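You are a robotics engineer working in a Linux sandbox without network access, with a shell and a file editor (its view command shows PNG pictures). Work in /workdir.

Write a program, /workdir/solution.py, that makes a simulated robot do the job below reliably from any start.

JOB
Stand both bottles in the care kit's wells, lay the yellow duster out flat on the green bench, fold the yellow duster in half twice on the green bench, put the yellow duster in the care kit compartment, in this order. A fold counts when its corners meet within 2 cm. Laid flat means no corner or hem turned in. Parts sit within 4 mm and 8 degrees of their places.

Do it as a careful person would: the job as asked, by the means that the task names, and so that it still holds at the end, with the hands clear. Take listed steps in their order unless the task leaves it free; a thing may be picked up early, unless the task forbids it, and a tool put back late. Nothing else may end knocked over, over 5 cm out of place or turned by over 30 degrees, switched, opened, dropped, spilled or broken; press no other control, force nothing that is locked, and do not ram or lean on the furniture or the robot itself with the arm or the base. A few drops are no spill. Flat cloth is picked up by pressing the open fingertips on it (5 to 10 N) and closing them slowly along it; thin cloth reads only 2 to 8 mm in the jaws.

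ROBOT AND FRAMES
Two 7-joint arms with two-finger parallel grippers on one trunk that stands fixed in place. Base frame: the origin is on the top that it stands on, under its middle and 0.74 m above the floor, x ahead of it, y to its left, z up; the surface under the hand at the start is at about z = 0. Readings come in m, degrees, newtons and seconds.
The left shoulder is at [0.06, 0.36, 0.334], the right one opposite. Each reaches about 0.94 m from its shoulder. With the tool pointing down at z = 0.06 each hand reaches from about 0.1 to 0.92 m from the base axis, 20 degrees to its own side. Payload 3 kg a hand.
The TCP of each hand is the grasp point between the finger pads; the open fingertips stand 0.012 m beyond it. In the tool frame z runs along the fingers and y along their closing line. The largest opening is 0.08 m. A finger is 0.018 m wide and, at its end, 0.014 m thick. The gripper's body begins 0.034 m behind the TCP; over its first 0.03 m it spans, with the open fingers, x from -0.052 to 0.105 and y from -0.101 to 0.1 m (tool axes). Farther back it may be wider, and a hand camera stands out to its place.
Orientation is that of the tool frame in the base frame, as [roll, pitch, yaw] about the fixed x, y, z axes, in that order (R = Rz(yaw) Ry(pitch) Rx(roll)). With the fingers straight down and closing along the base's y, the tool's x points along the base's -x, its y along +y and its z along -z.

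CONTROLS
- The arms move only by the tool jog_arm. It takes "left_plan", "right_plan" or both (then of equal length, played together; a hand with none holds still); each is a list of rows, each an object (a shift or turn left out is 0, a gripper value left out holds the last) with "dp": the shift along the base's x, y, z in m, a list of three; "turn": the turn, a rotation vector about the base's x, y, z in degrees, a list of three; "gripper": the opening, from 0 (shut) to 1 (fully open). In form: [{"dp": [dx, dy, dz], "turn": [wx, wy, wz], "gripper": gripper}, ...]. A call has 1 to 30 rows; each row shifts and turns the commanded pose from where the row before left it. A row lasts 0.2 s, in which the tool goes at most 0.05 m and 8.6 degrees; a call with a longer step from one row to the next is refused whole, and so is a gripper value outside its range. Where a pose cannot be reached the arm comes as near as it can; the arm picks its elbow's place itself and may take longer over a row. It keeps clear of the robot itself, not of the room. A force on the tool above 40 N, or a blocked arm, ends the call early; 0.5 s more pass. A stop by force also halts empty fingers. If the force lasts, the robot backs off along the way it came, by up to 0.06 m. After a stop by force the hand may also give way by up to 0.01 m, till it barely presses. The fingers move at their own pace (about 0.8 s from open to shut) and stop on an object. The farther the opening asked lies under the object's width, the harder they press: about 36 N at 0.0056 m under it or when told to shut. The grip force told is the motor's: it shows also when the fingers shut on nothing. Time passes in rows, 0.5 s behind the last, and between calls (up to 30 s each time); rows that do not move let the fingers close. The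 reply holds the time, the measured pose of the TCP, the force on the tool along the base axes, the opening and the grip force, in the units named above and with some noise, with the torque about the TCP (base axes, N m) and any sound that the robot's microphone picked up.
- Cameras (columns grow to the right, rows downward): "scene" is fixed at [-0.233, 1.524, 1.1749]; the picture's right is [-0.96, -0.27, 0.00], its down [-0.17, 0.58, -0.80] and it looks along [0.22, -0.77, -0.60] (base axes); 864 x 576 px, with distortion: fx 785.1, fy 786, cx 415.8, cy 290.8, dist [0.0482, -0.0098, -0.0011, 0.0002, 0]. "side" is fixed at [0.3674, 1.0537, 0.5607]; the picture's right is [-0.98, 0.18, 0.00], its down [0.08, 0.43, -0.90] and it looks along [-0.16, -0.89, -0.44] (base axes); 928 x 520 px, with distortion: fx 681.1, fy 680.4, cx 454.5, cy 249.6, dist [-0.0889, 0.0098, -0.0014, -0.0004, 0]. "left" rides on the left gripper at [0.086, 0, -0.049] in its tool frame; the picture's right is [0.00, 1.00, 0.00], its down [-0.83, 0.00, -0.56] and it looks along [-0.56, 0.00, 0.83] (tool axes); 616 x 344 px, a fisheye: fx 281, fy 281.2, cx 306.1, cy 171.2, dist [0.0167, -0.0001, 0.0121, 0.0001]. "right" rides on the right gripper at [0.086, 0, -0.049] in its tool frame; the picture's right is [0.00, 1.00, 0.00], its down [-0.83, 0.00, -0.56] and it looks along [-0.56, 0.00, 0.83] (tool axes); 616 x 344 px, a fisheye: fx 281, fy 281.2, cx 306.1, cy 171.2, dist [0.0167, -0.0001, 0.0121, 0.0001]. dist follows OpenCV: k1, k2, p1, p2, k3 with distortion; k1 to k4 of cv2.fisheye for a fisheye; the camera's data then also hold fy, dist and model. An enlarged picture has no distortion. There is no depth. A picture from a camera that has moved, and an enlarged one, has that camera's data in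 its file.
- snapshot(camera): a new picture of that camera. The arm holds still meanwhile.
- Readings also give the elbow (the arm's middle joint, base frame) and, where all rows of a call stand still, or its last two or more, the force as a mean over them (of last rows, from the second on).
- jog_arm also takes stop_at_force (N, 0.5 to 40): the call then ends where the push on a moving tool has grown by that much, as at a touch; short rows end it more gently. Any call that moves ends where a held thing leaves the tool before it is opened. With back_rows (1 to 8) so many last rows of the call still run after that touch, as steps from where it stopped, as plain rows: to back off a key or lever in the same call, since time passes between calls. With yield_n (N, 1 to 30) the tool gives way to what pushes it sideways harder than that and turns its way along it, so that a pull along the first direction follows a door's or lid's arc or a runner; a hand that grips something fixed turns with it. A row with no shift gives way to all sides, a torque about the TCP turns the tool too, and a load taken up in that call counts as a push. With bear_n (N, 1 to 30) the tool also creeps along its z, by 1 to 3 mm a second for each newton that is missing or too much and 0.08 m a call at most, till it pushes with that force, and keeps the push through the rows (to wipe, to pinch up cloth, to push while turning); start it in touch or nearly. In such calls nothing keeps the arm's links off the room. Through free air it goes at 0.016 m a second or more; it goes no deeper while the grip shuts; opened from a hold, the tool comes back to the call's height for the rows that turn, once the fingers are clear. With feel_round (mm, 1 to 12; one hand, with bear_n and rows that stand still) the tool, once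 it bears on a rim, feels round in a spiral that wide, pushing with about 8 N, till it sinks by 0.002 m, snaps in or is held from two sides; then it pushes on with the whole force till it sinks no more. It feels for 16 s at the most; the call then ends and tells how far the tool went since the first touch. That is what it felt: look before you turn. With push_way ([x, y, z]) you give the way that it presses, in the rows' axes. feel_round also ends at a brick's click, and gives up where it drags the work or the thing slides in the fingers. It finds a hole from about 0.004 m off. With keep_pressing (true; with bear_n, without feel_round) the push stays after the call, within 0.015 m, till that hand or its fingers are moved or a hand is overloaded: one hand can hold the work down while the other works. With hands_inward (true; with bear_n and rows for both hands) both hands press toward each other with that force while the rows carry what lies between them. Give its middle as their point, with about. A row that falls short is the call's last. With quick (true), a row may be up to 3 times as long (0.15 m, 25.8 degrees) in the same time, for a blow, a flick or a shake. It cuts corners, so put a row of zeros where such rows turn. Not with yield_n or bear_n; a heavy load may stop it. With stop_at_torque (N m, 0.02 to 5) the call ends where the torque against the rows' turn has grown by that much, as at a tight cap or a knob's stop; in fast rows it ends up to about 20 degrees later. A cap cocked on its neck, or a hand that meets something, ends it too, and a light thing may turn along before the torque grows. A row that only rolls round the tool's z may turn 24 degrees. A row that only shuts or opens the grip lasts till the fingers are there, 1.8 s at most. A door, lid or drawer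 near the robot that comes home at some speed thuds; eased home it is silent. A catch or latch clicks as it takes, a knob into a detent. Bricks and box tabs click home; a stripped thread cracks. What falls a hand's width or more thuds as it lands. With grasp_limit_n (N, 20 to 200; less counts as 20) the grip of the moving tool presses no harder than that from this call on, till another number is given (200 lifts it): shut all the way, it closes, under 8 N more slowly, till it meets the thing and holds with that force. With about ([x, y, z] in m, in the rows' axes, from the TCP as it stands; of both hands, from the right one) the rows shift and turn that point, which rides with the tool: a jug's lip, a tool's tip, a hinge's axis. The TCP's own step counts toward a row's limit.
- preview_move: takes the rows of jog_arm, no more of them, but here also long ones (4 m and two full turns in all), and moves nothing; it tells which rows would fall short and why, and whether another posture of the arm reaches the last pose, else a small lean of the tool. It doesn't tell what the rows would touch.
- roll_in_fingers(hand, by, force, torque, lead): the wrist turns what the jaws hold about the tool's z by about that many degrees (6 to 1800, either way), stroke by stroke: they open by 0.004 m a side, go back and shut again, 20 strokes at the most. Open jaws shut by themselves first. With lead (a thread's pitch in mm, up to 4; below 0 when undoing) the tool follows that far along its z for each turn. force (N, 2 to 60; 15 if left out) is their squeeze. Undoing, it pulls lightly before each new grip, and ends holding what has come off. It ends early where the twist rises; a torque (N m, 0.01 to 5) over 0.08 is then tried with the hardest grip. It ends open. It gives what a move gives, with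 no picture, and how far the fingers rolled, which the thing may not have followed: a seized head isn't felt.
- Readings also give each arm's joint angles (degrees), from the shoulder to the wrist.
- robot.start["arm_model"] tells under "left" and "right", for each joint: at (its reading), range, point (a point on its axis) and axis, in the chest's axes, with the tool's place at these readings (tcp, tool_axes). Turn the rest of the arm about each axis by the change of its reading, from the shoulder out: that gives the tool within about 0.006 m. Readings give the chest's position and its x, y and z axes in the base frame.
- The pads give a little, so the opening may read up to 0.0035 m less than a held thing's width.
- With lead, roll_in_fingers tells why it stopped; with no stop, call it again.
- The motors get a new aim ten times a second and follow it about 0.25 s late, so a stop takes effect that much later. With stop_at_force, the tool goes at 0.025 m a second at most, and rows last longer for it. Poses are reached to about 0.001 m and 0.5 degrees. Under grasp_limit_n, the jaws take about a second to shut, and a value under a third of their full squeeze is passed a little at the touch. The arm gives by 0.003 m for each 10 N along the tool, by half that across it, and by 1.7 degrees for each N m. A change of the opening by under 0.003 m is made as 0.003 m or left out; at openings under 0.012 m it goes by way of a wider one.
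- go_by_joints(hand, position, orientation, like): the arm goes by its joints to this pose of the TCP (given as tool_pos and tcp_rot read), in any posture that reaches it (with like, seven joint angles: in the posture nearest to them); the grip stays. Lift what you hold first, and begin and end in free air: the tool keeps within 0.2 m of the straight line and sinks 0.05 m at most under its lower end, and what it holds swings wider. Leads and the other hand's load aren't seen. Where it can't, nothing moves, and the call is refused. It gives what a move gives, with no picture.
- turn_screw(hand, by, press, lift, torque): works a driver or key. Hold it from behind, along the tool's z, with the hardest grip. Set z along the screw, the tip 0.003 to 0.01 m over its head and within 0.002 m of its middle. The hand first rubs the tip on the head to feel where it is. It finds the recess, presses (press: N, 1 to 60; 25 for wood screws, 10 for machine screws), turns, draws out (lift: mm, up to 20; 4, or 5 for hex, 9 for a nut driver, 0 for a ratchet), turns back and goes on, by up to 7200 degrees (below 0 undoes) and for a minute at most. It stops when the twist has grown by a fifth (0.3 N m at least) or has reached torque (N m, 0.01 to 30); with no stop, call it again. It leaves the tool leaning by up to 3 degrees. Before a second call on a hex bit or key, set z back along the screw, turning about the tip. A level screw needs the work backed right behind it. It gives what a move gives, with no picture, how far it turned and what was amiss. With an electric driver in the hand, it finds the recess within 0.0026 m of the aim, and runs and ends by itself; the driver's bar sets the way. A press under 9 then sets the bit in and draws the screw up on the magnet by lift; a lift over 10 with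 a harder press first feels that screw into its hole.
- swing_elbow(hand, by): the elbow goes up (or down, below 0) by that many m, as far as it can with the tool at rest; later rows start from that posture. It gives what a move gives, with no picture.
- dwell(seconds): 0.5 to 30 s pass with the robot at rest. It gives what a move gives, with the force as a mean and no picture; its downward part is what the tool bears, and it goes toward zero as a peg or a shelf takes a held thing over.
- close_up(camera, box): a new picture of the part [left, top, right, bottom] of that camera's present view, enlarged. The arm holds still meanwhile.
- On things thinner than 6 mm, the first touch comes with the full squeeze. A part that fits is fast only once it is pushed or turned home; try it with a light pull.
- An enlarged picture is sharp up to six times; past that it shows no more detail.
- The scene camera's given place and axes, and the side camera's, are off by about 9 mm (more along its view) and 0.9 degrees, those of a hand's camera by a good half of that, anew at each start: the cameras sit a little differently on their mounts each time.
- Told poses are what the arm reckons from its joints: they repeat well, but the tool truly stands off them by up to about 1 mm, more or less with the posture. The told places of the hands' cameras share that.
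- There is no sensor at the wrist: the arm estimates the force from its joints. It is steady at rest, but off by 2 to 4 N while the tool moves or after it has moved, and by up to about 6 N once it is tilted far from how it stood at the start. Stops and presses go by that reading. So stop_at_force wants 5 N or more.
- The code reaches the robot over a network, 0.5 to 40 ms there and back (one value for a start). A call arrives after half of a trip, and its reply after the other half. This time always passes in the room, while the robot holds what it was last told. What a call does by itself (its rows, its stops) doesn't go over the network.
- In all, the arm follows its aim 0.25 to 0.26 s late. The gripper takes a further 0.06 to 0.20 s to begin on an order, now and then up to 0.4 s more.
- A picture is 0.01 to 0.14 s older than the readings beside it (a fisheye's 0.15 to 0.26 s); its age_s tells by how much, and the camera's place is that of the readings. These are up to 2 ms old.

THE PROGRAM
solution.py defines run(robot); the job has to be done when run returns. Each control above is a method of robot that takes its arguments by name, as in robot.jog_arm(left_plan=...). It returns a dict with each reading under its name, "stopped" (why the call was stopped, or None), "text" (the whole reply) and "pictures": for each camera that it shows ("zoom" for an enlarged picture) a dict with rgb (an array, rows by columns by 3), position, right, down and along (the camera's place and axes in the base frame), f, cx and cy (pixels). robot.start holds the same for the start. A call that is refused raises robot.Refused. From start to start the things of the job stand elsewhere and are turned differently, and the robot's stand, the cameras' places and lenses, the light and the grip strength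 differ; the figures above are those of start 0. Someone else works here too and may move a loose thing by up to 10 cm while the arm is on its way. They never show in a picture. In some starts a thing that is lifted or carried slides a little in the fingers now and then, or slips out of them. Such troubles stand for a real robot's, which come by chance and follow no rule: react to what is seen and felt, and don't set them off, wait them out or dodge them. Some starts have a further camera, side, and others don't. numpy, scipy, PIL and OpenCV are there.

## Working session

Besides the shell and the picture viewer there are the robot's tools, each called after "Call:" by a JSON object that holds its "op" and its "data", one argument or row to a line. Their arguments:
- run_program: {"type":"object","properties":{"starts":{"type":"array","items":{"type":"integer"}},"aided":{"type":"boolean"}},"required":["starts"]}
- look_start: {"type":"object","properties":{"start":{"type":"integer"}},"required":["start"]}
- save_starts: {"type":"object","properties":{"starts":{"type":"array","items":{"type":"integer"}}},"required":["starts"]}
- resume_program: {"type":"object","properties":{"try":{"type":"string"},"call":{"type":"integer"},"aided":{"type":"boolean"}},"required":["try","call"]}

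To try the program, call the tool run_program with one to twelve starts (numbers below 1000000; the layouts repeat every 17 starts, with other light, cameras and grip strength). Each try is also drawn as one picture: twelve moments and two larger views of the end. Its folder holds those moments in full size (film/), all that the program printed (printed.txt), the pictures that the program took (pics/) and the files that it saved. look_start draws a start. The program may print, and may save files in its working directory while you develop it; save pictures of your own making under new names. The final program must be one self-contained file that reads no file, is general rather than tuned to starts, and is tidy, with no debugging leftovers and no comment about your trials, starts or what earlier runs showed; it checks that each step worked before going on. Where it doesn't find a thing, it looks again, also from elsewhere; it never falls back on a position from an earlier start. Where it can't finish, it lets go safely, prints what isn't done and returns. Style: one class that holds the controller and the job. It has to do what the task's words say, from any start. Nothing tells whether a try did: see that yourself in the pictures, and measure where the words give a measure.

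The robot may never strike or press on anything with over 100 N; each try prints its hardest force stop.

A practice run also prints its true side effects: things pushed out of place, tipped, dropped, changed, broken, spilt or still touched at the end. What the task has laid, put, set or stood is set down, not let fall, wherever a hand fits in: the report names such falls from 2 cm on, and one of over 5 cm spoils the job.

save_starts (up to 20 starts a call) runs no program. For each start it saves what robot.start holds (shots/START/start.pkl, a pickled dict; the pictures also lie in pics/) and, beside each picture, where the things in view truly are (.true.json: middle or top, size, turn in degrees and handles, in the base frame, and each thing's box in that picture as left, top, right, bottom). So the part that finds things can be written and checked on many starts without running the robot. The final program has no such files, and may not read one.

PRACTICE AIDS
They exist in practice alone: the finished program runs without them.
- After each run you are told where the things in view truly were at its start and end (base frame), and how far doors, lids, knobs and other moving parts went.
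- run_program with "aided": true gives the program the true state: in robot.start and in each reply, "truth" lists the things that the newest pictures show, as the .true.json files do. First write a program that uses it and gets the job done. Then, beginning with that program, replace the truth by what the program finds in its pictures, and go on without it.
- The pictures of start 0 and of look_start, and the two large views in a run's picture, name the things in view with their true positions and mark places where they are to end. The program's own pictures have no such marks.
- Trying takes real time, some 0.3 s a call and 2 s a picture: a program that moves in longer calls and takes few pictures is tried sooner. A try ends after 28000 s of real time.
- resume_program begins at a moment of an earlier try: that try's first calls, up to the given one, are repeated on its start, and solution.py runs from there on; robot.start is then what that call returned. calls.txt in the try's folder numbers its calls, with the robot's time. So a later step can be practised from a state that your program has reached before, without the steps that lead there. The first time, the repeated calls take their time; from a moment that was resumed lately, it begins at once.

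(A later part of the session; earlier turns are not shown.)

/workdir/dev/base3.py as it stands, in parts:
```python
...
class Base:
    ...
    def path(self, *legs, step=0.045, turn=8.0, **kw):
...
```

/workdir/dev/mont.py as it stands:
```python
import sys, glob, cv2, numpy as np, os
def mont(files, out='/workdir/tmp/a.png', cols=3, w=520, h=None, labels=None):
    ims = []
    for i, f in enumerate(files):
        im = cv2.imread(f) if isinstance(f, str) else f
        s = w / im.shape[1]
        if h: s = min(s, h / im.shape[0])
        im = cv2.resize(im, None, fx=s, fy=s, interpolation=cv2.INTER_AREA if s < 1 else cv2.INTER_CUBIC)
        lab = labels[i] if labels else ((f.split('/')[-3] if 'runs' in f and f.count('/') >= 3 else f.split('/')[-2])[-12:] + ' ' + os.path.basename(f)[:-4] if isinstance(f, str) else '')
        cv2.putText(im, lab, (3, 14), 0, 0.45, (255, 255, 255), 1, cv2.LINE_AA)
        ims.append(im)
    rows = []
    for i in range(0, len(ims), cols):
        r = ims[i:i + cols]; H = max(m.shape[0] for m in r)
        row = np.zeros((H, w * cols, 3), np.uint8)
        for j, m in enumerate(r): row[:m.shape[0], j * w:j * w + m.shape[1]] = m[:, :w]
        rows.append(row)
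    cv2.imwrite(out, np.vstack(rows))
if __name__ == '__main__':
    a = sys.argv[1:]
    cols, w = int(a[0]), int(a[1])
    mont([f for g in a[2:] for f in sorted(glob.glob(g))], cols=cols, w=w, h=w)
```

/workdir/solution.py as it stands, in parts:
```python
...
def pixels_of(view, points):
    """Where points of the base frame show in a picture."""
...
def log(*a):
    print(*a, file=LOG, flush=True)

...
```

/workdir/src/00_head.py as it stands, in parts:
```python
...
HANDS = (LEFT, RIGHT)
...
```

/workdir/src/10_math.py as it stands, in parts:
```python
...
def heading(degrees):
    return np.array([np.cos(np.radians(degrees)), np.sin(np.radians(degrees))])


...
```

Call:
{"op": "run_program", "data": {
  "starts": [0,1,2,3,4,5,6,7,8,9,12,15],
  "aided": true
}}

```text
start 0: the program ran to its end; ended at 10 s after 20 calls; force stops 0; side effects: none; picture: runs/009_start0/film.png
truly, at the start (base frame, m): wooden care kit middle [0.361, -0.444, 0.015], turned 8.0 degrees; white polish bottle middle [0.601, -0.467, 0.057], turned -153.0 degrees; yellow oil bottle middle [0.651, -0.308, 0.049], turned -116.0 degrees; yellow duster middle [0.328, 0.271, 0.024], its own corners [[0.287, 0.256, 0.001], [0.364, 0.195, 0.001], [0.307, 0.247, 0.004], [0.271, 0.355, 0.001]], 15% lying open; green bench top [0.338, -0.09, 0.0], turned 90.0 degrees; care kit compartment top [0.33, -0.448, 0.005], turned 8.0 degrees; small enamel tin middle [0.675, 0.3, 0.036], turned -120.0 degrees; hand brush middle [0.67, -0.11, 0.039], turned -86.0 degrees; wood stain tin middle [0.66, 0.41, 0.059], turned -80.0 degrees
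truly, at the end (base frame, m): wooden care kit middle [0.361, -0.444, 0.015], turned 8.0 degrees; white polish bottle middle [0.601, -0.467, 0.057], turned -153.0 degrees; yellow oil bottle middle [0.651, -0.308, 0.049], turned -116.0 degrees; yellow duster middle [0.328, 0.271, 0.024], its own corners [[0.287, 0.256, 0.001], [0.364, 0.195, 0.001], [0.307, 0.247, 0.004], [0.271, 0.355, 0.001]], 15% lying open; green bench top [0.338, -0.09, 0.0], turned 90.0 degrees; care kit compartment top [0.33, -0.448, 0.005], turned 8.0 degrees; hand brush middle [0.67, -0.11, 0.039], turned -86.0 degrees; small enamel tin middle [0.675, 0.3, 0.036], turned -120.0 degrees; wood stain tin middle [0.66, 0.41, 0.059], turned -80.0 degrees

start 1: the program ran to its end; ended at 11 s after 20 calls; force stops 0; side effects: none; picture: runs/009_start1/film.png
truly, at the start (base frame, m): wooden care kit middle [0.456, -0.476, 0.015], turned 3.0 degrees; white polish bottle middle [0.46, -0.298, 0.057], turned -137.0 degrees; yellow oil bottle middle [0.542, -0.187, 0.049], turned -143.0 degrees; yellow duster middle [0.311, 0.356, 0.019], its own corners [[0.286, 0.375, 0.001], [0.286, 0.273, 0.001], [0.266, 0.365, 0.001], [0.304, 0.461, 0.001]], 18% lying open; green bench top [0.288, -0.04, 0.0], turned 90.0 degrees; care kit compartment top [0.424, -0.477, 0.005], turned 3.0 degrees; hand brush middle [0.62, -0.06, 0.039], turned -86.0 degrees; small enamel tin middle [0.625, 0.35, 0.036], turned -120.0 degrees; wood stain tin middle [0.61, 0.46, 0.059], turned -80.0 degrees
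truly, at the end (base frame, m): wooden care kit middle [0.456, -0.476, 0.015], turned 3.0 degrees; white polish bottle middle [0.46, -0.298, 0.057], turned -137.0 degrees; yellow oil bottle middle [0.542, -0.187, 0.049], turned -143.0 degrees; yellow duster middle [0.311, 0.356, 0.019], its own corners [[0.286, 0.375, 0.001], [0.286, 0.273, 0.001], [0.266, 0.365, 0.001], [0.304, 0.461, 0.001]], 18% lying open; green bench top [0.288, -0.04, 0.0], turned 90.0 degrees; care kit compartment top [0.424, -0.477, 0.005], turned 3.0 degrees; hand brush middle [0.62, -0.06, 0.039], turned -86.0 degrees; small enamel tin middle [0.625, 0.35, 0.036], turned -120.0 degrees; wood stain tin middle [0.61, 0.46, 0.059], turned -80.0 degrees

start 2: the program ran to its end; ended at 10 s after 20 calls; force stops 0; side effects: none; picture: runs/009_start2/film.png
truly, at the start (base frame, m): wooden care kit middle [0.326, -0.388, 0.015], turned 113.0 degrees; white polish bottle middle [0.528, -0.301, 0.057], turned -106.0 degrees; yellow oil bottle middle [0.499, -0.166, 0.049], turned -116.0 degrees; yellow duster middle [0.368, 0.409, 0.023], its own corners [[0.315, 0.41, 0.003], [0.338, 0.305, 0.001], [0.35, 0.443, 0.028], [0.392, 0.513, 0.02]], 18% lying open; green bench top [0.337, 0.01, 0.0], turned 90.0 degrees; care kit compartment top [0.338, -0.418, 0.005], turned 113.0 degrees; small enamel tin middle [0.675, 0.4, 0.036], turned -120.0 degrees; wood stain tin middle [0.66, 0.51, 0.059], turned -80.0 degrees; hand brush middle [0.67, -0.01, 0.039], turned -86.0 degrees
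truly, at the end (base frame, m): wooden care kit middle [0.326, -0.388, 0.015], turned 113.0 degrees; white polish bottle middle [0.528, -0.301, 0.057], turned -106.0 degrees; yellow oil bottle middle [0.499, -0.166, 0.049], turned -116.0 degrees; yellow duster middle [0.368, 0.409, 0.023], its own corners [[0.315, 0.41, 0.003], [0.338, 0.305, 0.001], [0.35, 0.443, 0.028], [0.392, 0.513, 0.02]], 18% lying open; green bench top [0.337, 0.01, 0.0], turned 90.0 degrees; care kit compartment top [0.338, -0.418, 0.005], turned 113.0 degrees; hand brush middle [0.67, -0.01, 0.039], turned -86.0 degrees; small enamel tin middle [0.675, 0.4, 0.036], turned -120.0 degrees

start 3: the program ran to its end; ended at 10 s after 20 calls; force stops 0; side effects: none; picture: runs/009_start3/film.png
truly, at the start (base frame, m): wooden care kit middle [0.281, -0.355, 0.015], turned -6.0 degrees; white polish bottle middle [0.605, -0.42, 0.057], turned -164.0 degrees; yellow oil bottle middle [0.355, -0.187, 0.049], turned -78.0 degrees; yellow duster middle [0.335, 0.238, 0.024], its own corners [[0.282, 0.247, 0.001], [0.31, 0.166, 0.001], [0.289, 0.232, 0.035], [0.322, 0.34, 0.001]], 16% lying open; green bench top [0.338, -0.09, 0.0], turned 90.0 degrees; care kit compartment top [0.249, -0.351, 0.005], turned -6.0 degrees; hand brush middle [0.67, -0.11, 0.039], turned -86.0 degrees; small enamel tin middle [0.675, 0.3, 0.036], turned -120.0 degrees; wood stain tin middle [0.66, 0.41, 0.059], turned -80.0 degrees
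truly, at the end (base frame, m): wooden care kit middle [0.281, -0.355, 0.015], turned -6.0 degrees; white polish bottle middle [0.605, -0.42, 0.057], turned -164.0 degrees; yellow oil bottle middle [0.355, -0.187, 0.049], turned -78.0 degrees; yellow duster middle [0.335, 0.238, 0.024], its own corners [[0.282, 0.247, 0.001], [0.31, 0.166, 0.001], [0.289, 0.232, 0.035], [0.322, 0.34, 0.001]], 16% lying open; green bench top [0.338, -0.09, 0.0], turned 90.0 degrees; care kit compartment top [0.249, -0.351, 0.005], turned -6.0 degrees; hand brush middle [0.67, -0.11, 0.039], turned -86.0 degrees; small enamel tin middle [0.675, 0.3, 0.036], turned -120.0 degrees; wood stain tin middle [0.66, 0.41, 0.059], turned -80.0 degrees

start 4: the program ran to its end; ended at 11 s after 20 calls; force stops 0; side effects: none; picture: runs/009_start4/film.png
truly, at the start (base frame, m): wooden care kit middle [0.275, -0.436, 0.015], turned 83.0 degrees; white polish bottle middle [0.466, -0.336, 0.057], turned 36.0 degrees; yellow oil bottle middle [0.59, -0.296, 0.049], turned 164.0 degrees; yellow duster middle [0.403, 0.187, 0.025], its own corners [[0.355, 0.204, 0.003], [0.372, 0.127, 0.001], [0.359, 0.203, 0.041], [0.405, 0.287, 0.004]], 17% lying open; green bench top [0.338, -0.09, 0.0], turned 90.0 degrees; care kit compartment top [0.272, -0.468, 0.005], turned 83.0 degrees; small enamel tin middle [0.675, 0.3, 0.036], turned -120.0 degrees; hand brush middle [0.67, -0.11, 0.039], turned -86.0 degrees; wood stain tin middle [0.66, 0.41, 0.059], turned -80.0 degrees
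truly, at the end (base frame, m): wooden care kit middle [0.275, -0.436, 0.015], turned 83.0 degrees; white polish bottle middle [0.466, -0.336, 0.057], turned 36.0 degrees; yellow oil bottle middle [0.59, -0.296, 0.049], turned 164.0 degrees; yellow duster middle [0.403, 0.187, 0.025], its own corners [[0.355, 0.204, 0.003], [0.372, 0.127, 0.001], [0.359, 0.203, 0.041], [0.405, 0.287, 0.004]], 17% lying open; green bench top [0.338, -0.09, 0.0], turned 90.0 degrees; care kit compartment top [0.272, -0.468, 0.005], turned 83.0 degrees; hand brush middle [0.67, -0.11, 0.039], turned -86.0 degrees; small enamel tin middle [0.675, 0.3, 0.036], turned -120.0 degrees; wood stain tin middle [0.66, 0.41, 0.059], turned -80.0 degrees

start 5: the program ran to its end; ended at 11 s after 20 calls; force stops 0; side effects: none; picture: runs/009_start5/film.png
truly, at the start (base frame, m): wooden care kit middle [0.27, -0.375, 0.015], turned -98.0 degrees; white polish bottle middle [0.496, -0.243, 0.057], turned -149.0 degrees; yellow oil bottle middle [0.595, -0.47, 0.049], turned 140.0 degrees; yellow duster middle [0.327, 0.195, 0.022], its own corners [[0.286, 0.183, 0.001], [0.349, 0.121, 0.001], [0.288, 0.165, 0.001], [0.268, 0.29, 0.007]], 15% lying open; green bench top [0.338, -0.09, 0.0], turned 90.0 degrees; care kit compartment top [0.274, -0.344, 0.005], turned -98.0 degrees; small enamel tin middle [0.675, 0.3, 0.036], turned -120.0 degrees; hand brush middle [0.67, -0.11, 0.039], turned -86.0 degrees; wood stain tin middle [0.66, 0.41, 0.059], turned -80.0 degrees
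truly, at the end (base frame, m): wooden care kit middle [0.27, -0.375, 0.015], turned -98.0 degrees; white polish bottle middle [0.496, -0.243, 0.057], turned -149.0 degrees; yellow oil bottle middle [0.595, -0.47, 0.049], turned 140.0 degrees; yellow duster middle [0.327, 0.195, 0.022], its own corners [[0.286, 0.183, 0.001], [0.349, 0.121, 0.001], [0.288, 0.165, 0.001], [0.268, 0.29, 0.007]], 15% lying open; green bench top [0.338, -0.09, 0.0], turned 90.0 degrees; care kit compartment top [0.274, -0.344, 0.005], turned -98.0 degrees; hand brush middle [0.67, -0.11, 0.039], turned -86.0 degrees; small enamel tin middle [0.675, 0.3, 0.036], turned -120.0 degrees; wood stain tin middle [0.66, 0.41, 0.059], turned -80.0 degrees

start 6: the program ran to its end; ended at 11 s after 20 calls; force stops 0; side effects: none; picture: runs/009_start6/film.png
truly, at the start (base frame, m): wooden care kit middle [0.294, -0.37, 0.015], turned 178.0 degrees; white polish bottle middle [0.477, -0.383, 0.057], turned -143.0 degrees; yellow oil bottle middle [0.582, -0.387, 0.049], turned -68.0 degrees; yellow duster middle [0.418, 0.183, 0.023], its own corners [[0.384, 0.175, 0.001], [0.431, 0.101, 0.001], [0.401, 0.158, 0.001], [0.364, 0.277, 0.001]], 17% lying open; green bench top [0.337, -0.09, 0.0], turned 90.0 degrees; care kit compartment top [0.325, -0.371, 0.005], turned 178.0 degrees; hand brush middle [0.67, -0.11, 0.039], turned -86.0 degrees; small enamel tin middle [0.675, 0.3, 0.036], turned -120.0 degrees; wood stain tin middle [0.66, 0.41, 0.059], turned -80.0 degrees
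truly, at the end (base frame, m): wooden care kit middle [0.294, -0.37, 0.015], turned 178.0 degrees; white polish bottle middle [0.477, -0.383, 0.057], turned -143.0 degrees; yellow oil bottle middle [0.582, -0.387, 0.049], turned -68.0 degrees; yellow duster middle [0.418, 0.183, 0.023], its own corners [[0.384, 0.175, 0.001], [0.431, 0.101, 0.001], [0.401, 0.158, 0.001], [0.364, 0.277, 0.001]], 17% lying open; green bench top [0.337, -0.09, 0.0], turned 90.0 degrees; care kit compartment top [0.325, -0.371, 0.005], turned 178.0 degrees; hand brush middle [0.67, -0.11, 0.039], turned -86.0 degrees; small enamel tin middle [0.675, 0.3, 0.036], turned -120.0 degrees; wood stain tin middle [0.66, 0.41, 0.059], turned -80.0 degrees

start 7: the program ran to its end; ended at 10 s after 20 calls; force stops 0; side effects: none; picture: runs/009_start7/film.png
truly, at the start (base frame, m): wooden care kit middle [0.307, -0.325, 0.015], turned -65.0 degrees; white polish bottle middle [0.577, -0.214, 0.057], turned -163.0 degrees; yellow oil bottle middle [0.573, -0.353, 0.049], turned 171.0 degrees; yellow duster middle [0.334, 0.277, 0.019], its own corners [[0.307, 0.281, 0.001], [0.352, 0.203, 0.001], [0.302, 0.258, 0.003], [0.289, 0.374, 0.008]], 16% lying open; green bench top [0.338, 0.01, 0.0], turned 90.0 degrees; care kit compartment top [0.294, -0.296, 0.005], turned -65.0 degrees; hand brush middle [0.67, -0.01, 0.039], turned -86.0 degrees; small enamel tin middle [0.675, 0.4, 0.036], turned -120.0 degrees; wood stain tin middle [0.66, 0.51, 0.059], turned -80.0 degrees
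truly, at the end (base frame, m): wooden care kit middle [0.307, -0.325, 0.015], turned -65.0 degrees; white polish bottle middle [0.577, -0.214, 0.057], turned -163.0 degrees; yellow oil bottle middle [0.573, -0.353, 0.049], turned 171.0 degrees; yellow duster middle [0.334, 0.277, 0.019], its own corners [[0.307, 0.281, 0.001], [0.352, 0.203, 0.001], [0.302, 0.258, 0.003], [0.289, 0.374, 0.008]], 16% lying open; green bench top [0.338, 0.01, 0.0], turned 90.0 degrees; care kit compartment top [0.294, -0.296, 0.005], turned -65.0 degrees; hand brush middle [0.67, -0.01, 0.039], turned -86.0 degrees; small enamel tin middle [0.675, 0.4, 0.036], turned -120.0 degrees

start 8: the program ran to its end; ended at 11 s after 20 calls; force stops 0; side effects: none; picture: runs/009_start8/film.png
truly, at the start (base frame, m): wooden care kit middle [0.303, -0.425, 0.015], turned 30.0 degrees; white polish bottle middle [0.646, -0.447, 0.057], turned -132.0 degrees; yellow oil bottle middle [0.576, -0.248, 0.049], turned 68.0 degrees; yellow duster middle [0.407, 0.247, 0.021], its own corners [[0.348, 0.268, 0.004], [0.374, 0.178, 0.001], [0.377, 0.252, 0.054], [0.409, 0.375, 0.013]], 18% lying open; green bench top [0.338, -0.09, 0.0], turned 90.0 degrees; care kit compartment top [0.275, -0.441, 0.005], turned 30.0 degrees; hand brush middle [0.67, -0.11, 0.039], turned -86.0 degrees; small enamel tin middle [0.675, 0.3, 0.036], turned -120.0 degrees
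truly, at the end (base frame, m): wooden care kit middle [0.303, -0.425, 0.015], turned 30.0 degrees; white polish bottle middle [0.646, -0.447, 0.057], turned -132.0 degrees; yellow oil bottle middle [0.576, -0.248, 0.049], turned 68.0 degrees; yellow duster middle [0.407, 0.247, 0.021], its own corners [[0.348, 0.268, 0.004], [0.374, 0.178, 0.001], [0.377, 0.252, 0.054], [0.409, 0.375, 0.013]], 18% lying open; green bench top [0.338, -0.09, 0.0], turned 90.0 degrees; care kit compartment top [0.275, -0.441, 0.005], turned 30.0 degrees; hand brush middle [0.67, -0.11, 0.039], turned -86.0 degrees; small enamel tin middle [0.675, 0.3, 0.036], turned -120.0 degrees; wood stain tin middle [0.66, 0.41, 0.059], turned -80.0 degrees

start 9: the program ran to its end; ended at 11 s after 20 calls; force stops 0; side effects: none; picture: runs/009_start9/film.png
truly, at the start (base frame, m): wooden care kit middle [0.295, -0.39, 0.015], turned -106.0 degrees; white polish bottle middle [0.41, -0.125, 0.057], turned 71.0 degrees; yellow oil bottle middle [0.55, -0.256, 0.049], turned 116.0 degrees; yellow duster middle [0.292, 0.353, 0.021], its own corners [[0.257, 0.333, 0.001], [0.293, 0.251, 0.001], [0.253, 0.311, 0.001], [0.323, 0.461, 0.001]], 18% lying open; green bench top [0.338, 0.01, 0.0], turned 90.0 degrees; care kit compartment top [0.304, -0.359, 0.005], turned -106.0 degrees; small enamel tin middle [0.675, 0.4, 0.036], turned -120.0 degrees; wood stain tin middle [0.66, 0.51, 0.059], turned -80.0 degrees; hand brush middle [0.67, -0.01, 0.039], turned -86.0 degrees
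truly, at the end (base frame, m): wooden care kit middle [0.295, -0.39, 0.015], turned -106.0 degrees; white polish bottle middle [0.41, -0.125, 0.057], turned 71.0 degrees; yellow oil bottle middle [0.55, -0.256, 0.049], turned 116.0 degrees; yellow duster middle [0.292, 0.353, 0.021], its own corners [[0.257, 0.333, 0.001], [0.293, 0.251, 0.001], [0.253, 0.311, 0.001], [0.323, 0.461, 0.001]], 18% lying open; green bench top [0.338, 0.01, 0.0], turned 90.0 degrees; care kit compartment top [0.304, -0.359, 0.005], turned -106.0 degrees; hand brush middle [0.67, -0.01, 0.039], turned -86.0 degrees; small enamel tin middle [0.675, 0.4, 0.036], turned -120.0 degrees

start 12: the program ran to its end; ended at 11 s after 20 calls; force stops 0; side effects: none; picture: runs/009_start12/film.png
truly, at the start (base frame, m): wooden care kit middle [0.292, -0.364, 0.015], turned -88.0 degrees; white polish bottle middle [0.462, -0.155, 0.057], turned -144.0 degrees; yellow oil bottle middle [0.579, -0.22, 0.049], turned 4.0 degrees; yellow duster middle [0.296, 0.315, 0.022], its own corners [[0.253, 0.305, 0.001], [0.312, 0.226, 0.001], [0.258, 0.309, 0.01], [0.248, 0.397, 0.001]], 16% lying open; green bench top [0.338, 0.01, 0.0], turned 90.0 degrees; care kit compartment top [0.291, -0.332, 0.005], turned -88.0 degrees; hand brush middle [0.67, -0.01, 0.039], turned -86.0 degrees; small enamel tin middle [0.675, 0.4, 0.036], turned -120.0 degrees; wood stain tin middle [0.66, 0.51, 0.059], turned -80.0 degrees
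truly, at the end (base frame, m): wooden care kit middle [0.292, -0.364, 0.015], turned -88.0 degrees; white polish bottle middle [0.462, -0.155, 0.057], turned -144.0 degrees; yellow oil bottle middle [0.579, -0.22, 0.049], turned 4.0 degrees; yellow duster middle [0.296, 0.315, 0.022], its own corners [[0.253, 0.305, 0.001], [0.312, 0.226, 0.001], [0.258, 0.309, 0.01], [0.248, 0.397, 0.001]], 16% lying open; green bench top [0.338, 0.01, 0.0], turned 90.0 degrees; care kit compartment top [0.291, -0.332, 0.005], turned -88.0 degrees; hand brush middle [0.67, -0.01, 0.039], turned -86.0 degrees; small enamel tin middle [0.675, 0.4, 0.036], turned -120.0 degrees

start 15: the program ran to its end; ended at 10 s after 20 calls; force stops 0; side effects: none; picture: runs/009_start15/film.png
truly, at the start (base frame, m): wooden care kit middle [0.435, -0.181, 0.015], turned -95.0 degrees; white polish bottle middle [0.501, -0.388, 0.057], turned -178.0 degrees; yellow oil bottle middle [0.265, -0.373, 0.049], turned -103.0 degrees; yellow duster middle [0.431, 0.346, 0.022], its own corners [[0.403, 0.313, 0.001], [0.473, 0.254, 0.001], [0.405, 0.3, 0.001], [0.42, 0.479, 0.001]], 19% lying open; green bench top [0.337, 0.01, 0.0], turned 90.0 degrees; care kit compartment top [0.437, -0.149, 0.005], turned -95.0 degrees; small enamel tin middle [0.675, 0.4, 0.036], turned -120.0 degrees; hand brush middle [0.67, -0.01, 0.039], turned -86.0 degrees; wood stain tin middle [0.66, 0.51, 0.059], turned -80.0 degrees
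truly, at the end (base frame, m): wooden care kit middle [0.435, -0.181, 0.015], turned -95.0 degrees; white polish bottle middle [0.501, -0.388, 0.057], turned -178.0 degrees; yellow oil bottle middle [0.265, -0.373, 0.049], turned -103.0 degrees; yellow duster middle [0.431, 0.346, 0.022], its own corners [[0.403, 0.313, 0.001], [0.473, 0.254, 0.001], [0.405, 0.3, 0.001], [0.42, 0.479, 0.001]], 19% lying open; green bench top [0.337, 0.01, 0.0], turned 90.0 degrees; care kit compartment top [0.437, -0.149, 0.005], turned -95.0 degrees; hand brush middle [0.67, -0.01, 0.039], turned -86.0 degrees; small enamel tin middle [0.675, 0.4, 0.036], turned -120.0 degrees
```

```bash
cd /workdir; cat runs/009_start1/log.txt | grep -v truth | cut -c1-200 | head -24; python3 dev/mont.py 4 400 'runs/009_start1/pics/0[0-2][1-9]_[lrz]*.png' 'runs/009_start1/pics/0[12]0_[lrz]*.png'
```

```text
  #1 jog_arm rt=2 t=2.0 | l7 [0.4207, 0.3297, 0.4] F=[0.1, -0.9, -0.6] o=0.08 g=0.0 | r7 [0.4198, -0.3306, 0.4004] F=[1.1, -0.4, -0.9] o=0.08 g=0.1
left [ 0.001 -0.     0.    -0.126 -0.    -0.228  0.   ] [10.9, -25.5, -5.6, 132.2, -1.0, 88.2, 6.2] [0.001, 0.3801, 0.6548]
  #2 snapshot rt=5 t=None
  #3 close_up rt=8 t=None
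right [-0.    -0.001  0.    -0.326 -0.101 -0.28   0.   ] [3.0, -25.7, 0.8, 132.4, 1.6, 88.2, 3.7] [-0.0031, -0.362, 0.655]
  #4 snapshot rt=11 t=None
  #5 close_up rt=13 t=None
  #6 jog_arm rt=17 t=4.7 | l10 [0.4496, 0.2202, 0.3205] F=[0.8, -0.9, 0.6] o=0.08 g=0.0 | r10 [0.4499, -0.22, 0.3201] F=[2.5, -0.1, 3.2] o=0.08 g=0.0
left [-0.     0.     0.001 -0.222 -0.035 -0.126  0.   ] [24.1, -9.9, 2.1, 129.8, -14.1, 81.3, -34.3] [0.083, 0.3462, 0.6601]
  #7 snapshot rt=19 t=None
  #8 close_up rt=21 t=None
right [-0.     0.     0.     0.223 -0.077  0.035  0.   ] [16.6, -10.1, 9.3, 129.9, -13.0, 80.9, -35.3] [0.0799, -0.34, 0.659]
  #9 snapshot rt=22 t=None
  #10 close_up rt=24 t=None
  #11 jog_arm rt=30 t=8.3 | l14 [0.3794, 0.3608, 0.2795] F=[1.5, 0.8, -1.5] o=0.08 g=0.1 | r14 [0.3796, -0.3607, 0.2798] F=[2.2, 0.1, 1.1] o=0.08 g=0.1
left [-0.001  0.001 -0.001  0.     0.025  0.139  0.   ] [3.3, -38.8, -3.6, 162.6, -2.6, 56.2, 37.0] [-0.0729, 0.3731, 0.6321]
  #12 snapshot rt=33 t=None
  #13 close_up rt=35 t=None
right [-0.    -0.001 -0.    -0.1    0.188 -0.254  0.   ] [-3.4, -38.6, 3.3, 162.4, 2.8, 56.4, 32.7] [-0.072, -0.347, 0.6321]
  #14 snapshot rt=36 t=None
  #15 close_up rt=38 t=None
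  #16 jog_arm rt=41 t=10.4 | l7 [0.4395, 0.1998, 0.3587] F=[0.6, 0.3, -0.9] o=0.08 g=0.1 | r7 [0.4395, -0.2011, 0.3595] F=[0.2, -3.0, 1.8] o=0.08 g=0.1
left [-0.001 -0.    -0.001 -0.108  0.064  0.151  0.   ] [21.2, -16.4, -5.3, 131.2, 15.3, 79.8, 11.5] [0.0531, 0.3709, 0.6601]
  #17 snapshot rt=43 t=None
```

View /workdir/tmp/a.png

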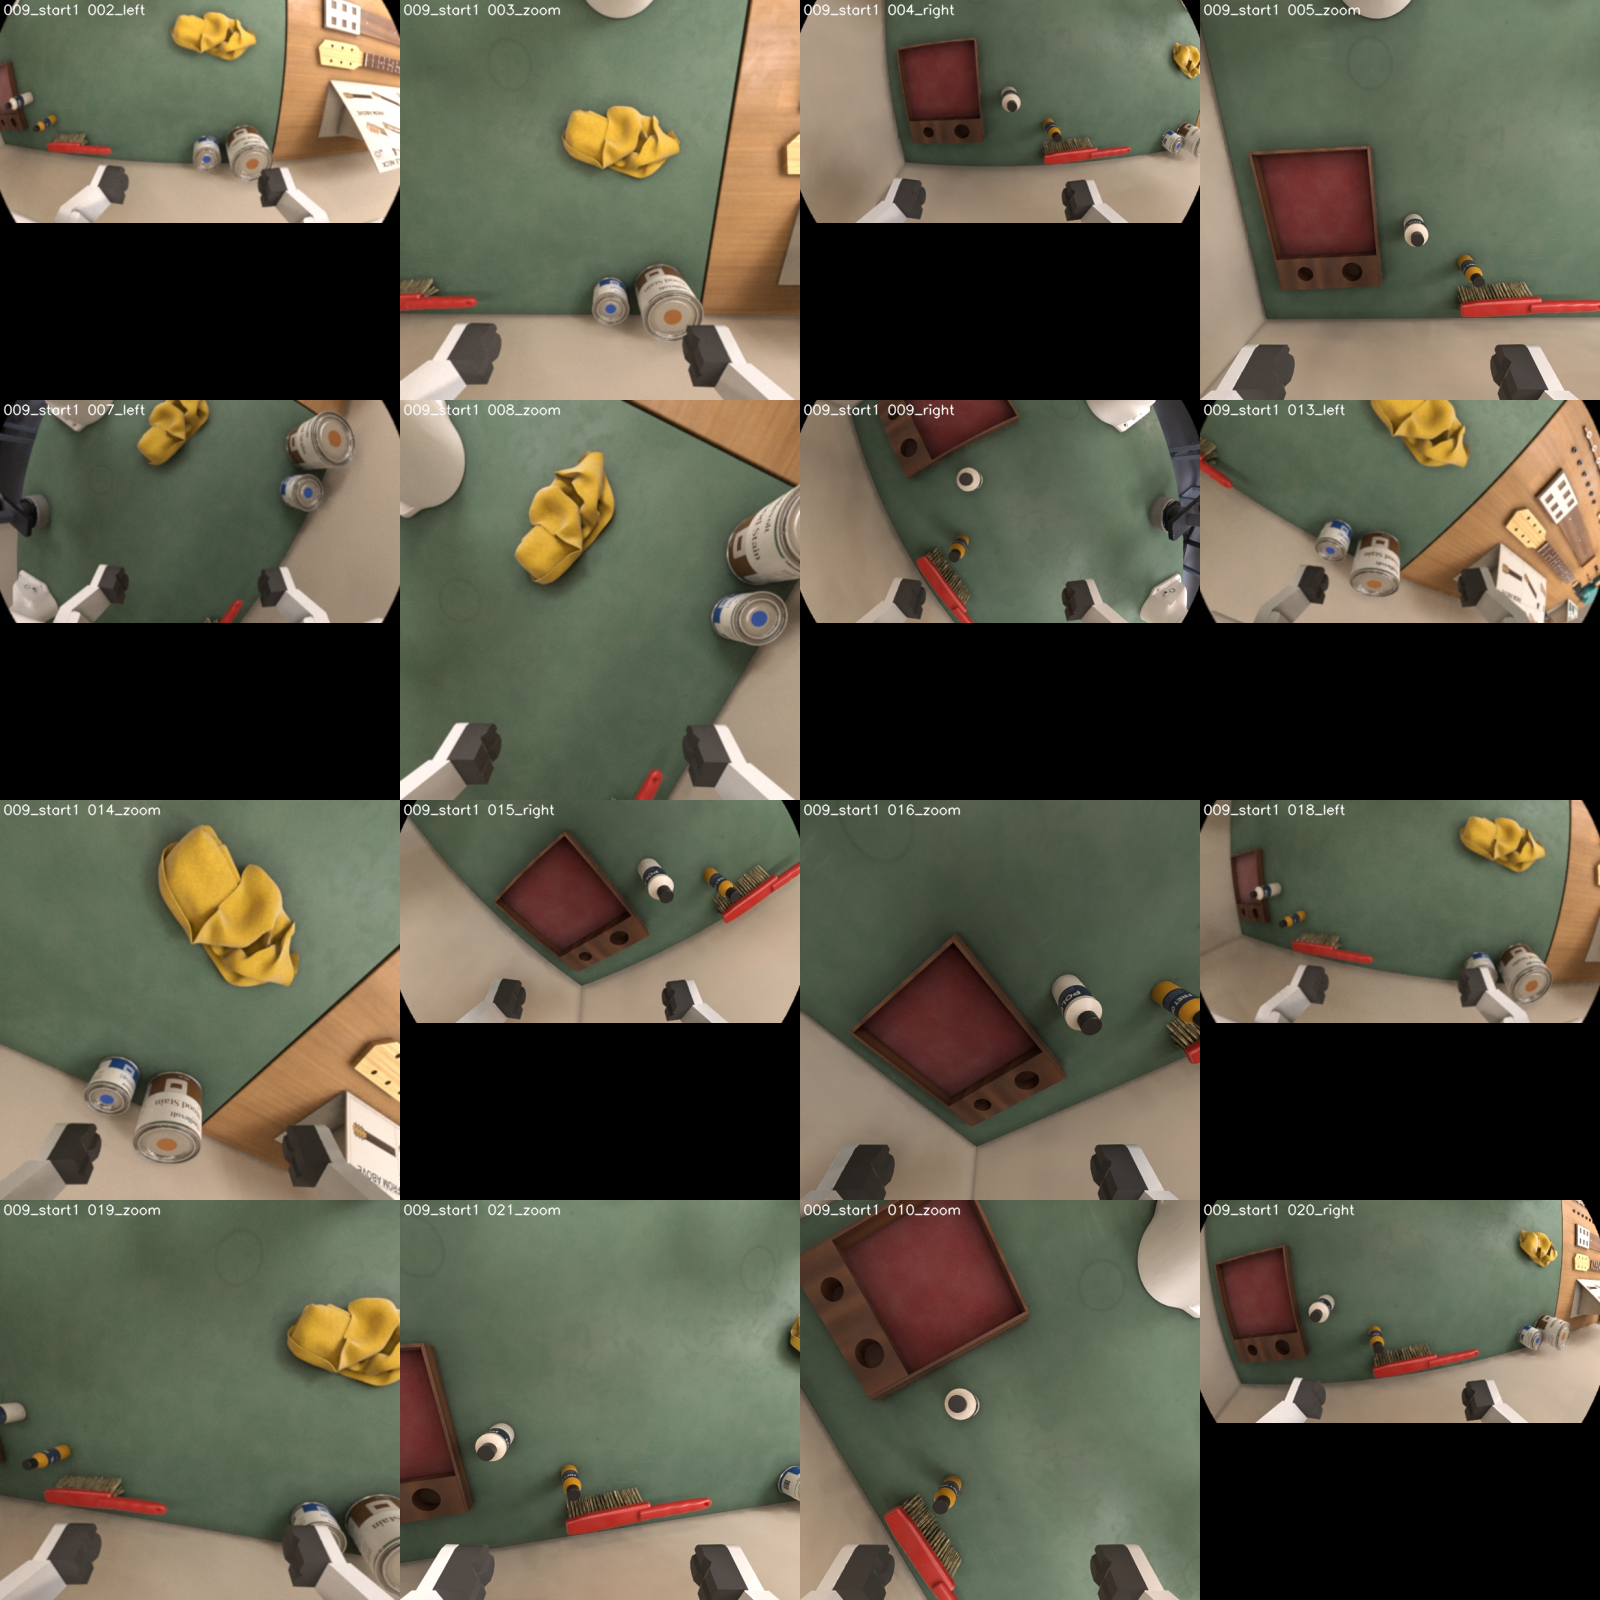

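```bash
cd /workdir/tmp; cat > cal0.py <<'E'
import pickle,sys,time
sys.path.insert(0,'/workdir'); sys.path.insert(0,'/workdir/dev')
from solution import *
from mont import mont
def ortho(view,x0,y0,w,h,res,z=0):
    X,Y=np.meshgrid(x0+res*np.arange(w),y0+res*np.arange(h),indexing='ij')
    uv=pixels_of(view,np.dstack([X,Y,np.full_like(X,z)])).astype(np.float32)
    return cv2.remap(view['rgb'],uv[...,0],uv[...,1],cv2.INTER_LINEAR)
if __name__=='__main__':
    ims=[]
    for s in (1,4,9):
        views,truth=pickle.load(open(f'../runs/009_start{s}/views.pkl','rb'))
        zs=[v for v in views if v['hand']=='right' and v.get('model')!='fisheye']
        print({k:v for k,v in zs[0].items() if k!='rgb'})
        for v in zs[:3]:
            o=ortho(v,0.1,-0.65,640,700,0.001)
            g=np.log(o.astype(np.float32).sum(2)+10)
            hp=cv2.GaussianBlur(g,(0,0),1.5)-cv2.GaussianBlur(g,(0,0),8)
            ims.append(cv2.cvtColor(np.clip(128+hp*3000,0,255).astype(np.uint8),cv2.COLOR_GRAY2BGR))
    mont(ims,cols=3,w=420)
E
python3 cal0.py
```

```text
{'position': array([ 0.349, -0.33 ,  0.47 ]), 'right': array([0.006, 1.   , 0.004]), 'down': array([ 0.944, -0.007,  0.331]), 'along': array([ 0.331,  0.002, -0.944]), 'f': 359.7, 'cx': 308.1, 'cy': 377.9, 'age_s': 0.232, 'hand': 'right', 'place': array([ 0.349, -0.33 ,  0.47 ]), 'axes': array([[ 0.006,  0.944,  0.331],
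       [ 1.   , -0.007,  0.002],
       [ 0.004,  0.331, -0.944]])}
{'position': array([ 0.349, -0.331,  0.468]), 'right': array([-0.003,  1.   ,  0.   ]), 'down': array([0.943, 0.003, 0.333]), 'along': array([ 0.333,  0.001, -0.943]), 'f': 359.7, 'cx': 308.1, 'cy': 377.9, 'age_s': 0.232, 'hand': 'right', 'place': array([ 0.349, -0.331,  0.468]), 'axes': array([[-0.003,  0.943,  0.333],
       [ 1.   ,  0.003,  0.001],
       [ 0.   ,  0.333, -0.943]])}
{'position': array([ 0.35 , -0.33 ,  0.468]), 'right': array([-0.003,  1.   , -0.001]), 'down': array([0.943, 0.003, 0.332]), 'along': array([ 0.332,  0.   , -0.943]), 'f': 359.7, 'cx': 308.1, 'cy': 377.9, 'age_s': 0.197, 'hand': 'right', 'place': array([ 0.35 , -0.33 ,  0.468]), 'axes': array([[-0.003,  0.943,  0.332],
       [ 1.   ,  0.003,  0.   ],
       [-0.001,  0.332, -0.943]])}
```

View /workdir/tmp/a.png

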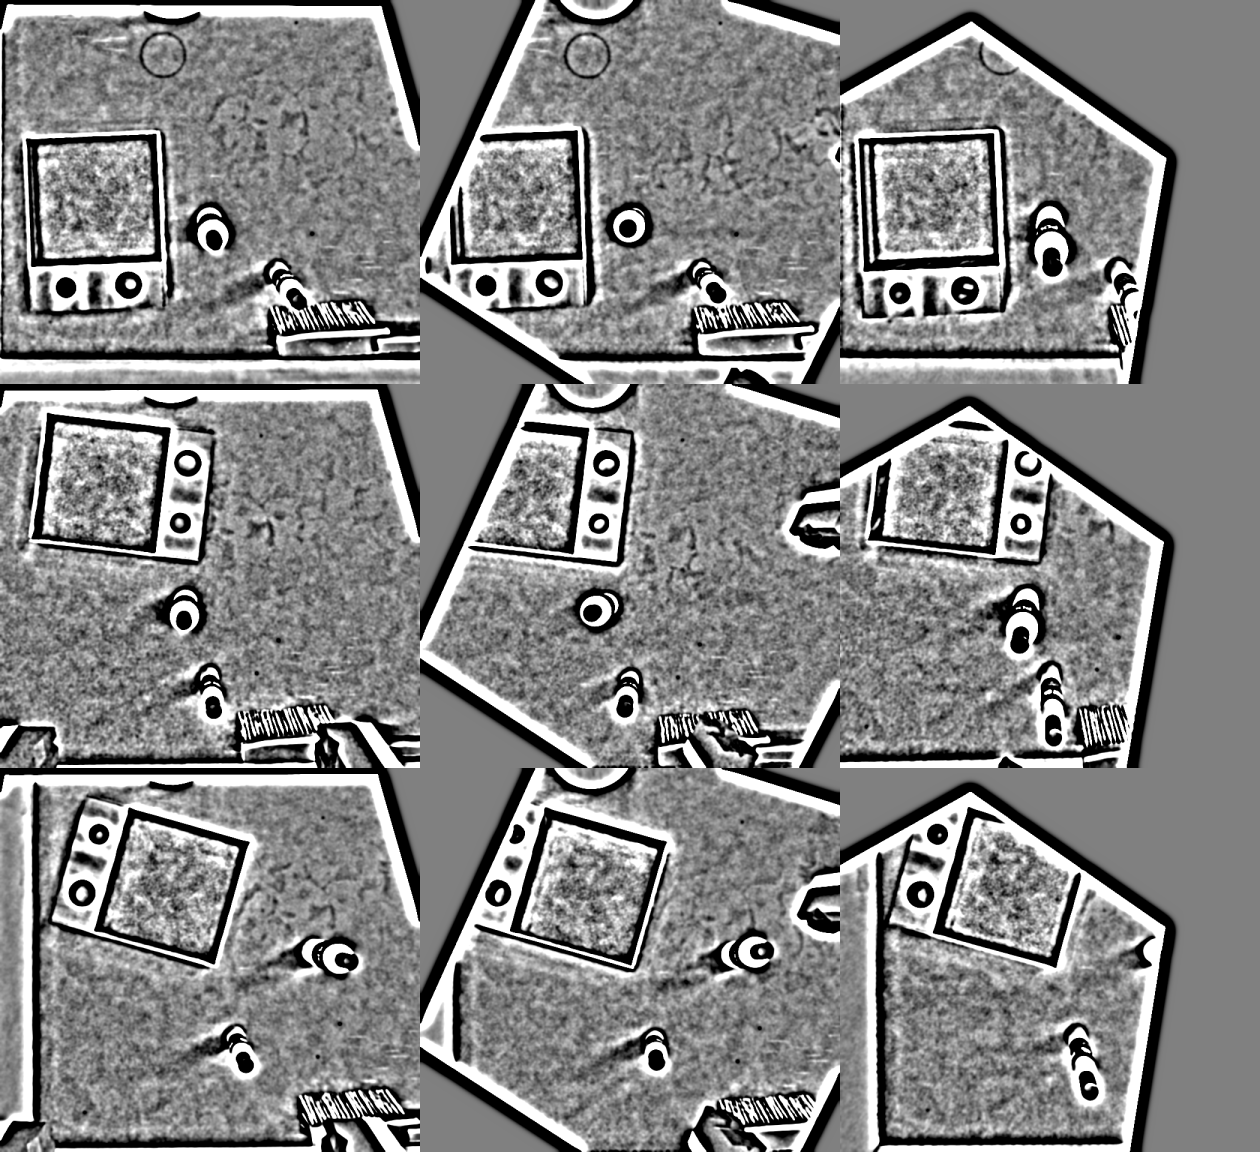

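```bash
cd /workdir/tmp; cat > col0.py <<'E'
from cal0 import *
for s in (0,1,2,3,4,5,6,7,8,9,12,15):
    views,truth=pickle.load(open(f'../runs/009_start{s}/views.pkl','rb'))
    out=f'{s:2d}'
    for h in HANDS:
        v=[v for v in views if v['hand']==h and v.get('model')!='fisheye'][0]
        im=np.log(cv2.GaussianBlur(v['rgb'].astype(np.float32),(0,0),1.2)+4)
        ch=np.dstack([im[...,0]-im[...,1],im[...,2]-im[...,1],np.exp(im[...,1])])
        def at(p,r=3):
            u,w=pixels_of(v,np.array(p)).astype(int); return np.median(ch[w-r:w+r+1,u-r:u+r+1].reshape(-1,3),0)
        f=lambda a:f'({a[0]:.2f},{a[1]:.2f},{a[2]:.0f})'
        sub=ch[60:400,100:516].reshape(-1,3); m=np.median(sub,0); g=sub[sub[:,0]<m[0]+0.17]
        out+=f' |{h[0]} bench{f(m)} a1,99={np.percentile(g[:,0],[1,99]).round(2)}'
        if h=='left': out+=' cloth'+f(at(truth['yellow duster']['centre'],8))
        else:
            k=truth['wooden care kit']; c=np.array(k['centre']); d=np.array([*heading(k['yaw']),0])
            out+=' red'+f(at(truth['care kit compartment']['top'],8))+' wood'+f(at(c+0.1*d+[0,0,0.015]))+' wall'+f(at([truth['green bench']['top'][0]+0.393,-0.3,0.05]))
    print(out)
E
python3 col0.py
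```

```text
 0 |l bench(-0.15,-0.18,127) a1,99=[-0.19 -0.07] cloth(0.28,-1.02,122) |r bench(-0.11,-0.18,94) a1,99=[-0.17 -0.05] red(0.80,-0.03,49) wood(0.34,-0.21,56) wall(0.11,-0.15,120)
 1 |l bench(-0.12,-0.22,126) a1,99=[-0.16 -0.06] cloth(0.25,-0.91,192) |r bench(-0.11,-0.20,111) a1,99=[-0.15 -0.06] red(0.79,-0.06,55) wood(0.35,-0.25,57) wall(0.12,-0.15,131)
 2 |l bench(-0.13,-0.23,99) a1,99=[-0.17 -0.07] cloth(0.26,-1.06,132) |r bench(-0.04,-0.30,67) a1,99=[-0.1   0.08] red(0.84,-0.18,39) wood(0.34,-0.25,67) wall(0.19,-0.26,104)
 3 |l bench(-0.18,-0.20,105) a1,99=[-0.23 -0.1 ] cloth(0.19,-0.99,159) |r bench(-0.15,-0.16,93) a1,99=[-0.22 -0.07] red(0.74,-0.02,53) wood(0.25,-0.13,76) wall(0.07,-0.13,137)
 4 |l bench(-0.11,-0.24,111) a1,99=[-0.15 -0.04] cloth(0.27,-1.06,156) |r bench(-0.16,-0.16,91) a1,99=[-0.22 -0.07] red(0.74,-0.02,53) wood(0.20,-0.11,85) wall(0.06,-0.14,129)
 5 |l bench(-0.18,-0.19,130) a1,99=[-0.22 -0.11] cloth(0.20,-0.71,159) |r bench(-0.18,-0.18,107) a1,99=[-0.25 -0.07] red(0.66,-0.04,64) wood(0.28,-0.20,84) wall(0.04,-0.14,157)
 6 |l bench(-0.18,-0.18,128) a1,99=[-0.22 -0.12] cloth(0.19,-0.96,169) |r bench(-0.15,-0.19,90) a1,99=[-0.22 -0.05] red(0.75,-0.05,52) wood(0.26,-0.17,73) wall(0.07,-0.15,131)
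 7 |l bench(-0.19,-0.18,114) a1,99=[-0.23 -0.13] cloth(0.24,-0.92,117) |r bench(-0.12,-0.19,91) a1,99=[-0.18 -0.03] red(0.81,-0.05,55) wood(0.30,-0.18,78) wall(0.10,-0.15,146)
 8 |l bench(-0.15,-0.18,121) a1,99=[-0.2  -0.09] cloth(0.22,-0.93,166) |r bench(-0.16,-0.17,107) a1,99=[-0.22 -0.1 ] red(0.70,-0.03,64) wood(0.23,-0.14,87) wall(0.06,-0.14,148)
 9 |l bench(-0.23,-0.15,108) a1,99=[-0.27 -0.16] cloth(0.16,-0.83,131) |r bench(-0.17,-0.17,89) a1,99=[-0.23 -0.04] red(0.72,-0.02,54) wood(0.28,-0.18,71) wall(0.06,-0.14,147)
12 |l bench(-0.21,-0.16,112) a1,99=[-0.24 -0.13] cloth(0.18,-0.90,158) |r bench(-0.20,-0.15,77) a1,99=[-0.27 -0.07] red(0.72,-0.01,47) wood(0.23,-0.16,66) wall(0.02,-0.12,129)
15 |l bench(-0.20,-0.14,113) a1,99=[-0.24 -0.17] cloth(0.24,-0.82,104) |r bench(-0.18,-0.16,89) a1,99=[-0.24 -0.09] red(0.69,0.01,55) wood(0.23,-0.13,65) wall(0.05,-0.11,124)
```

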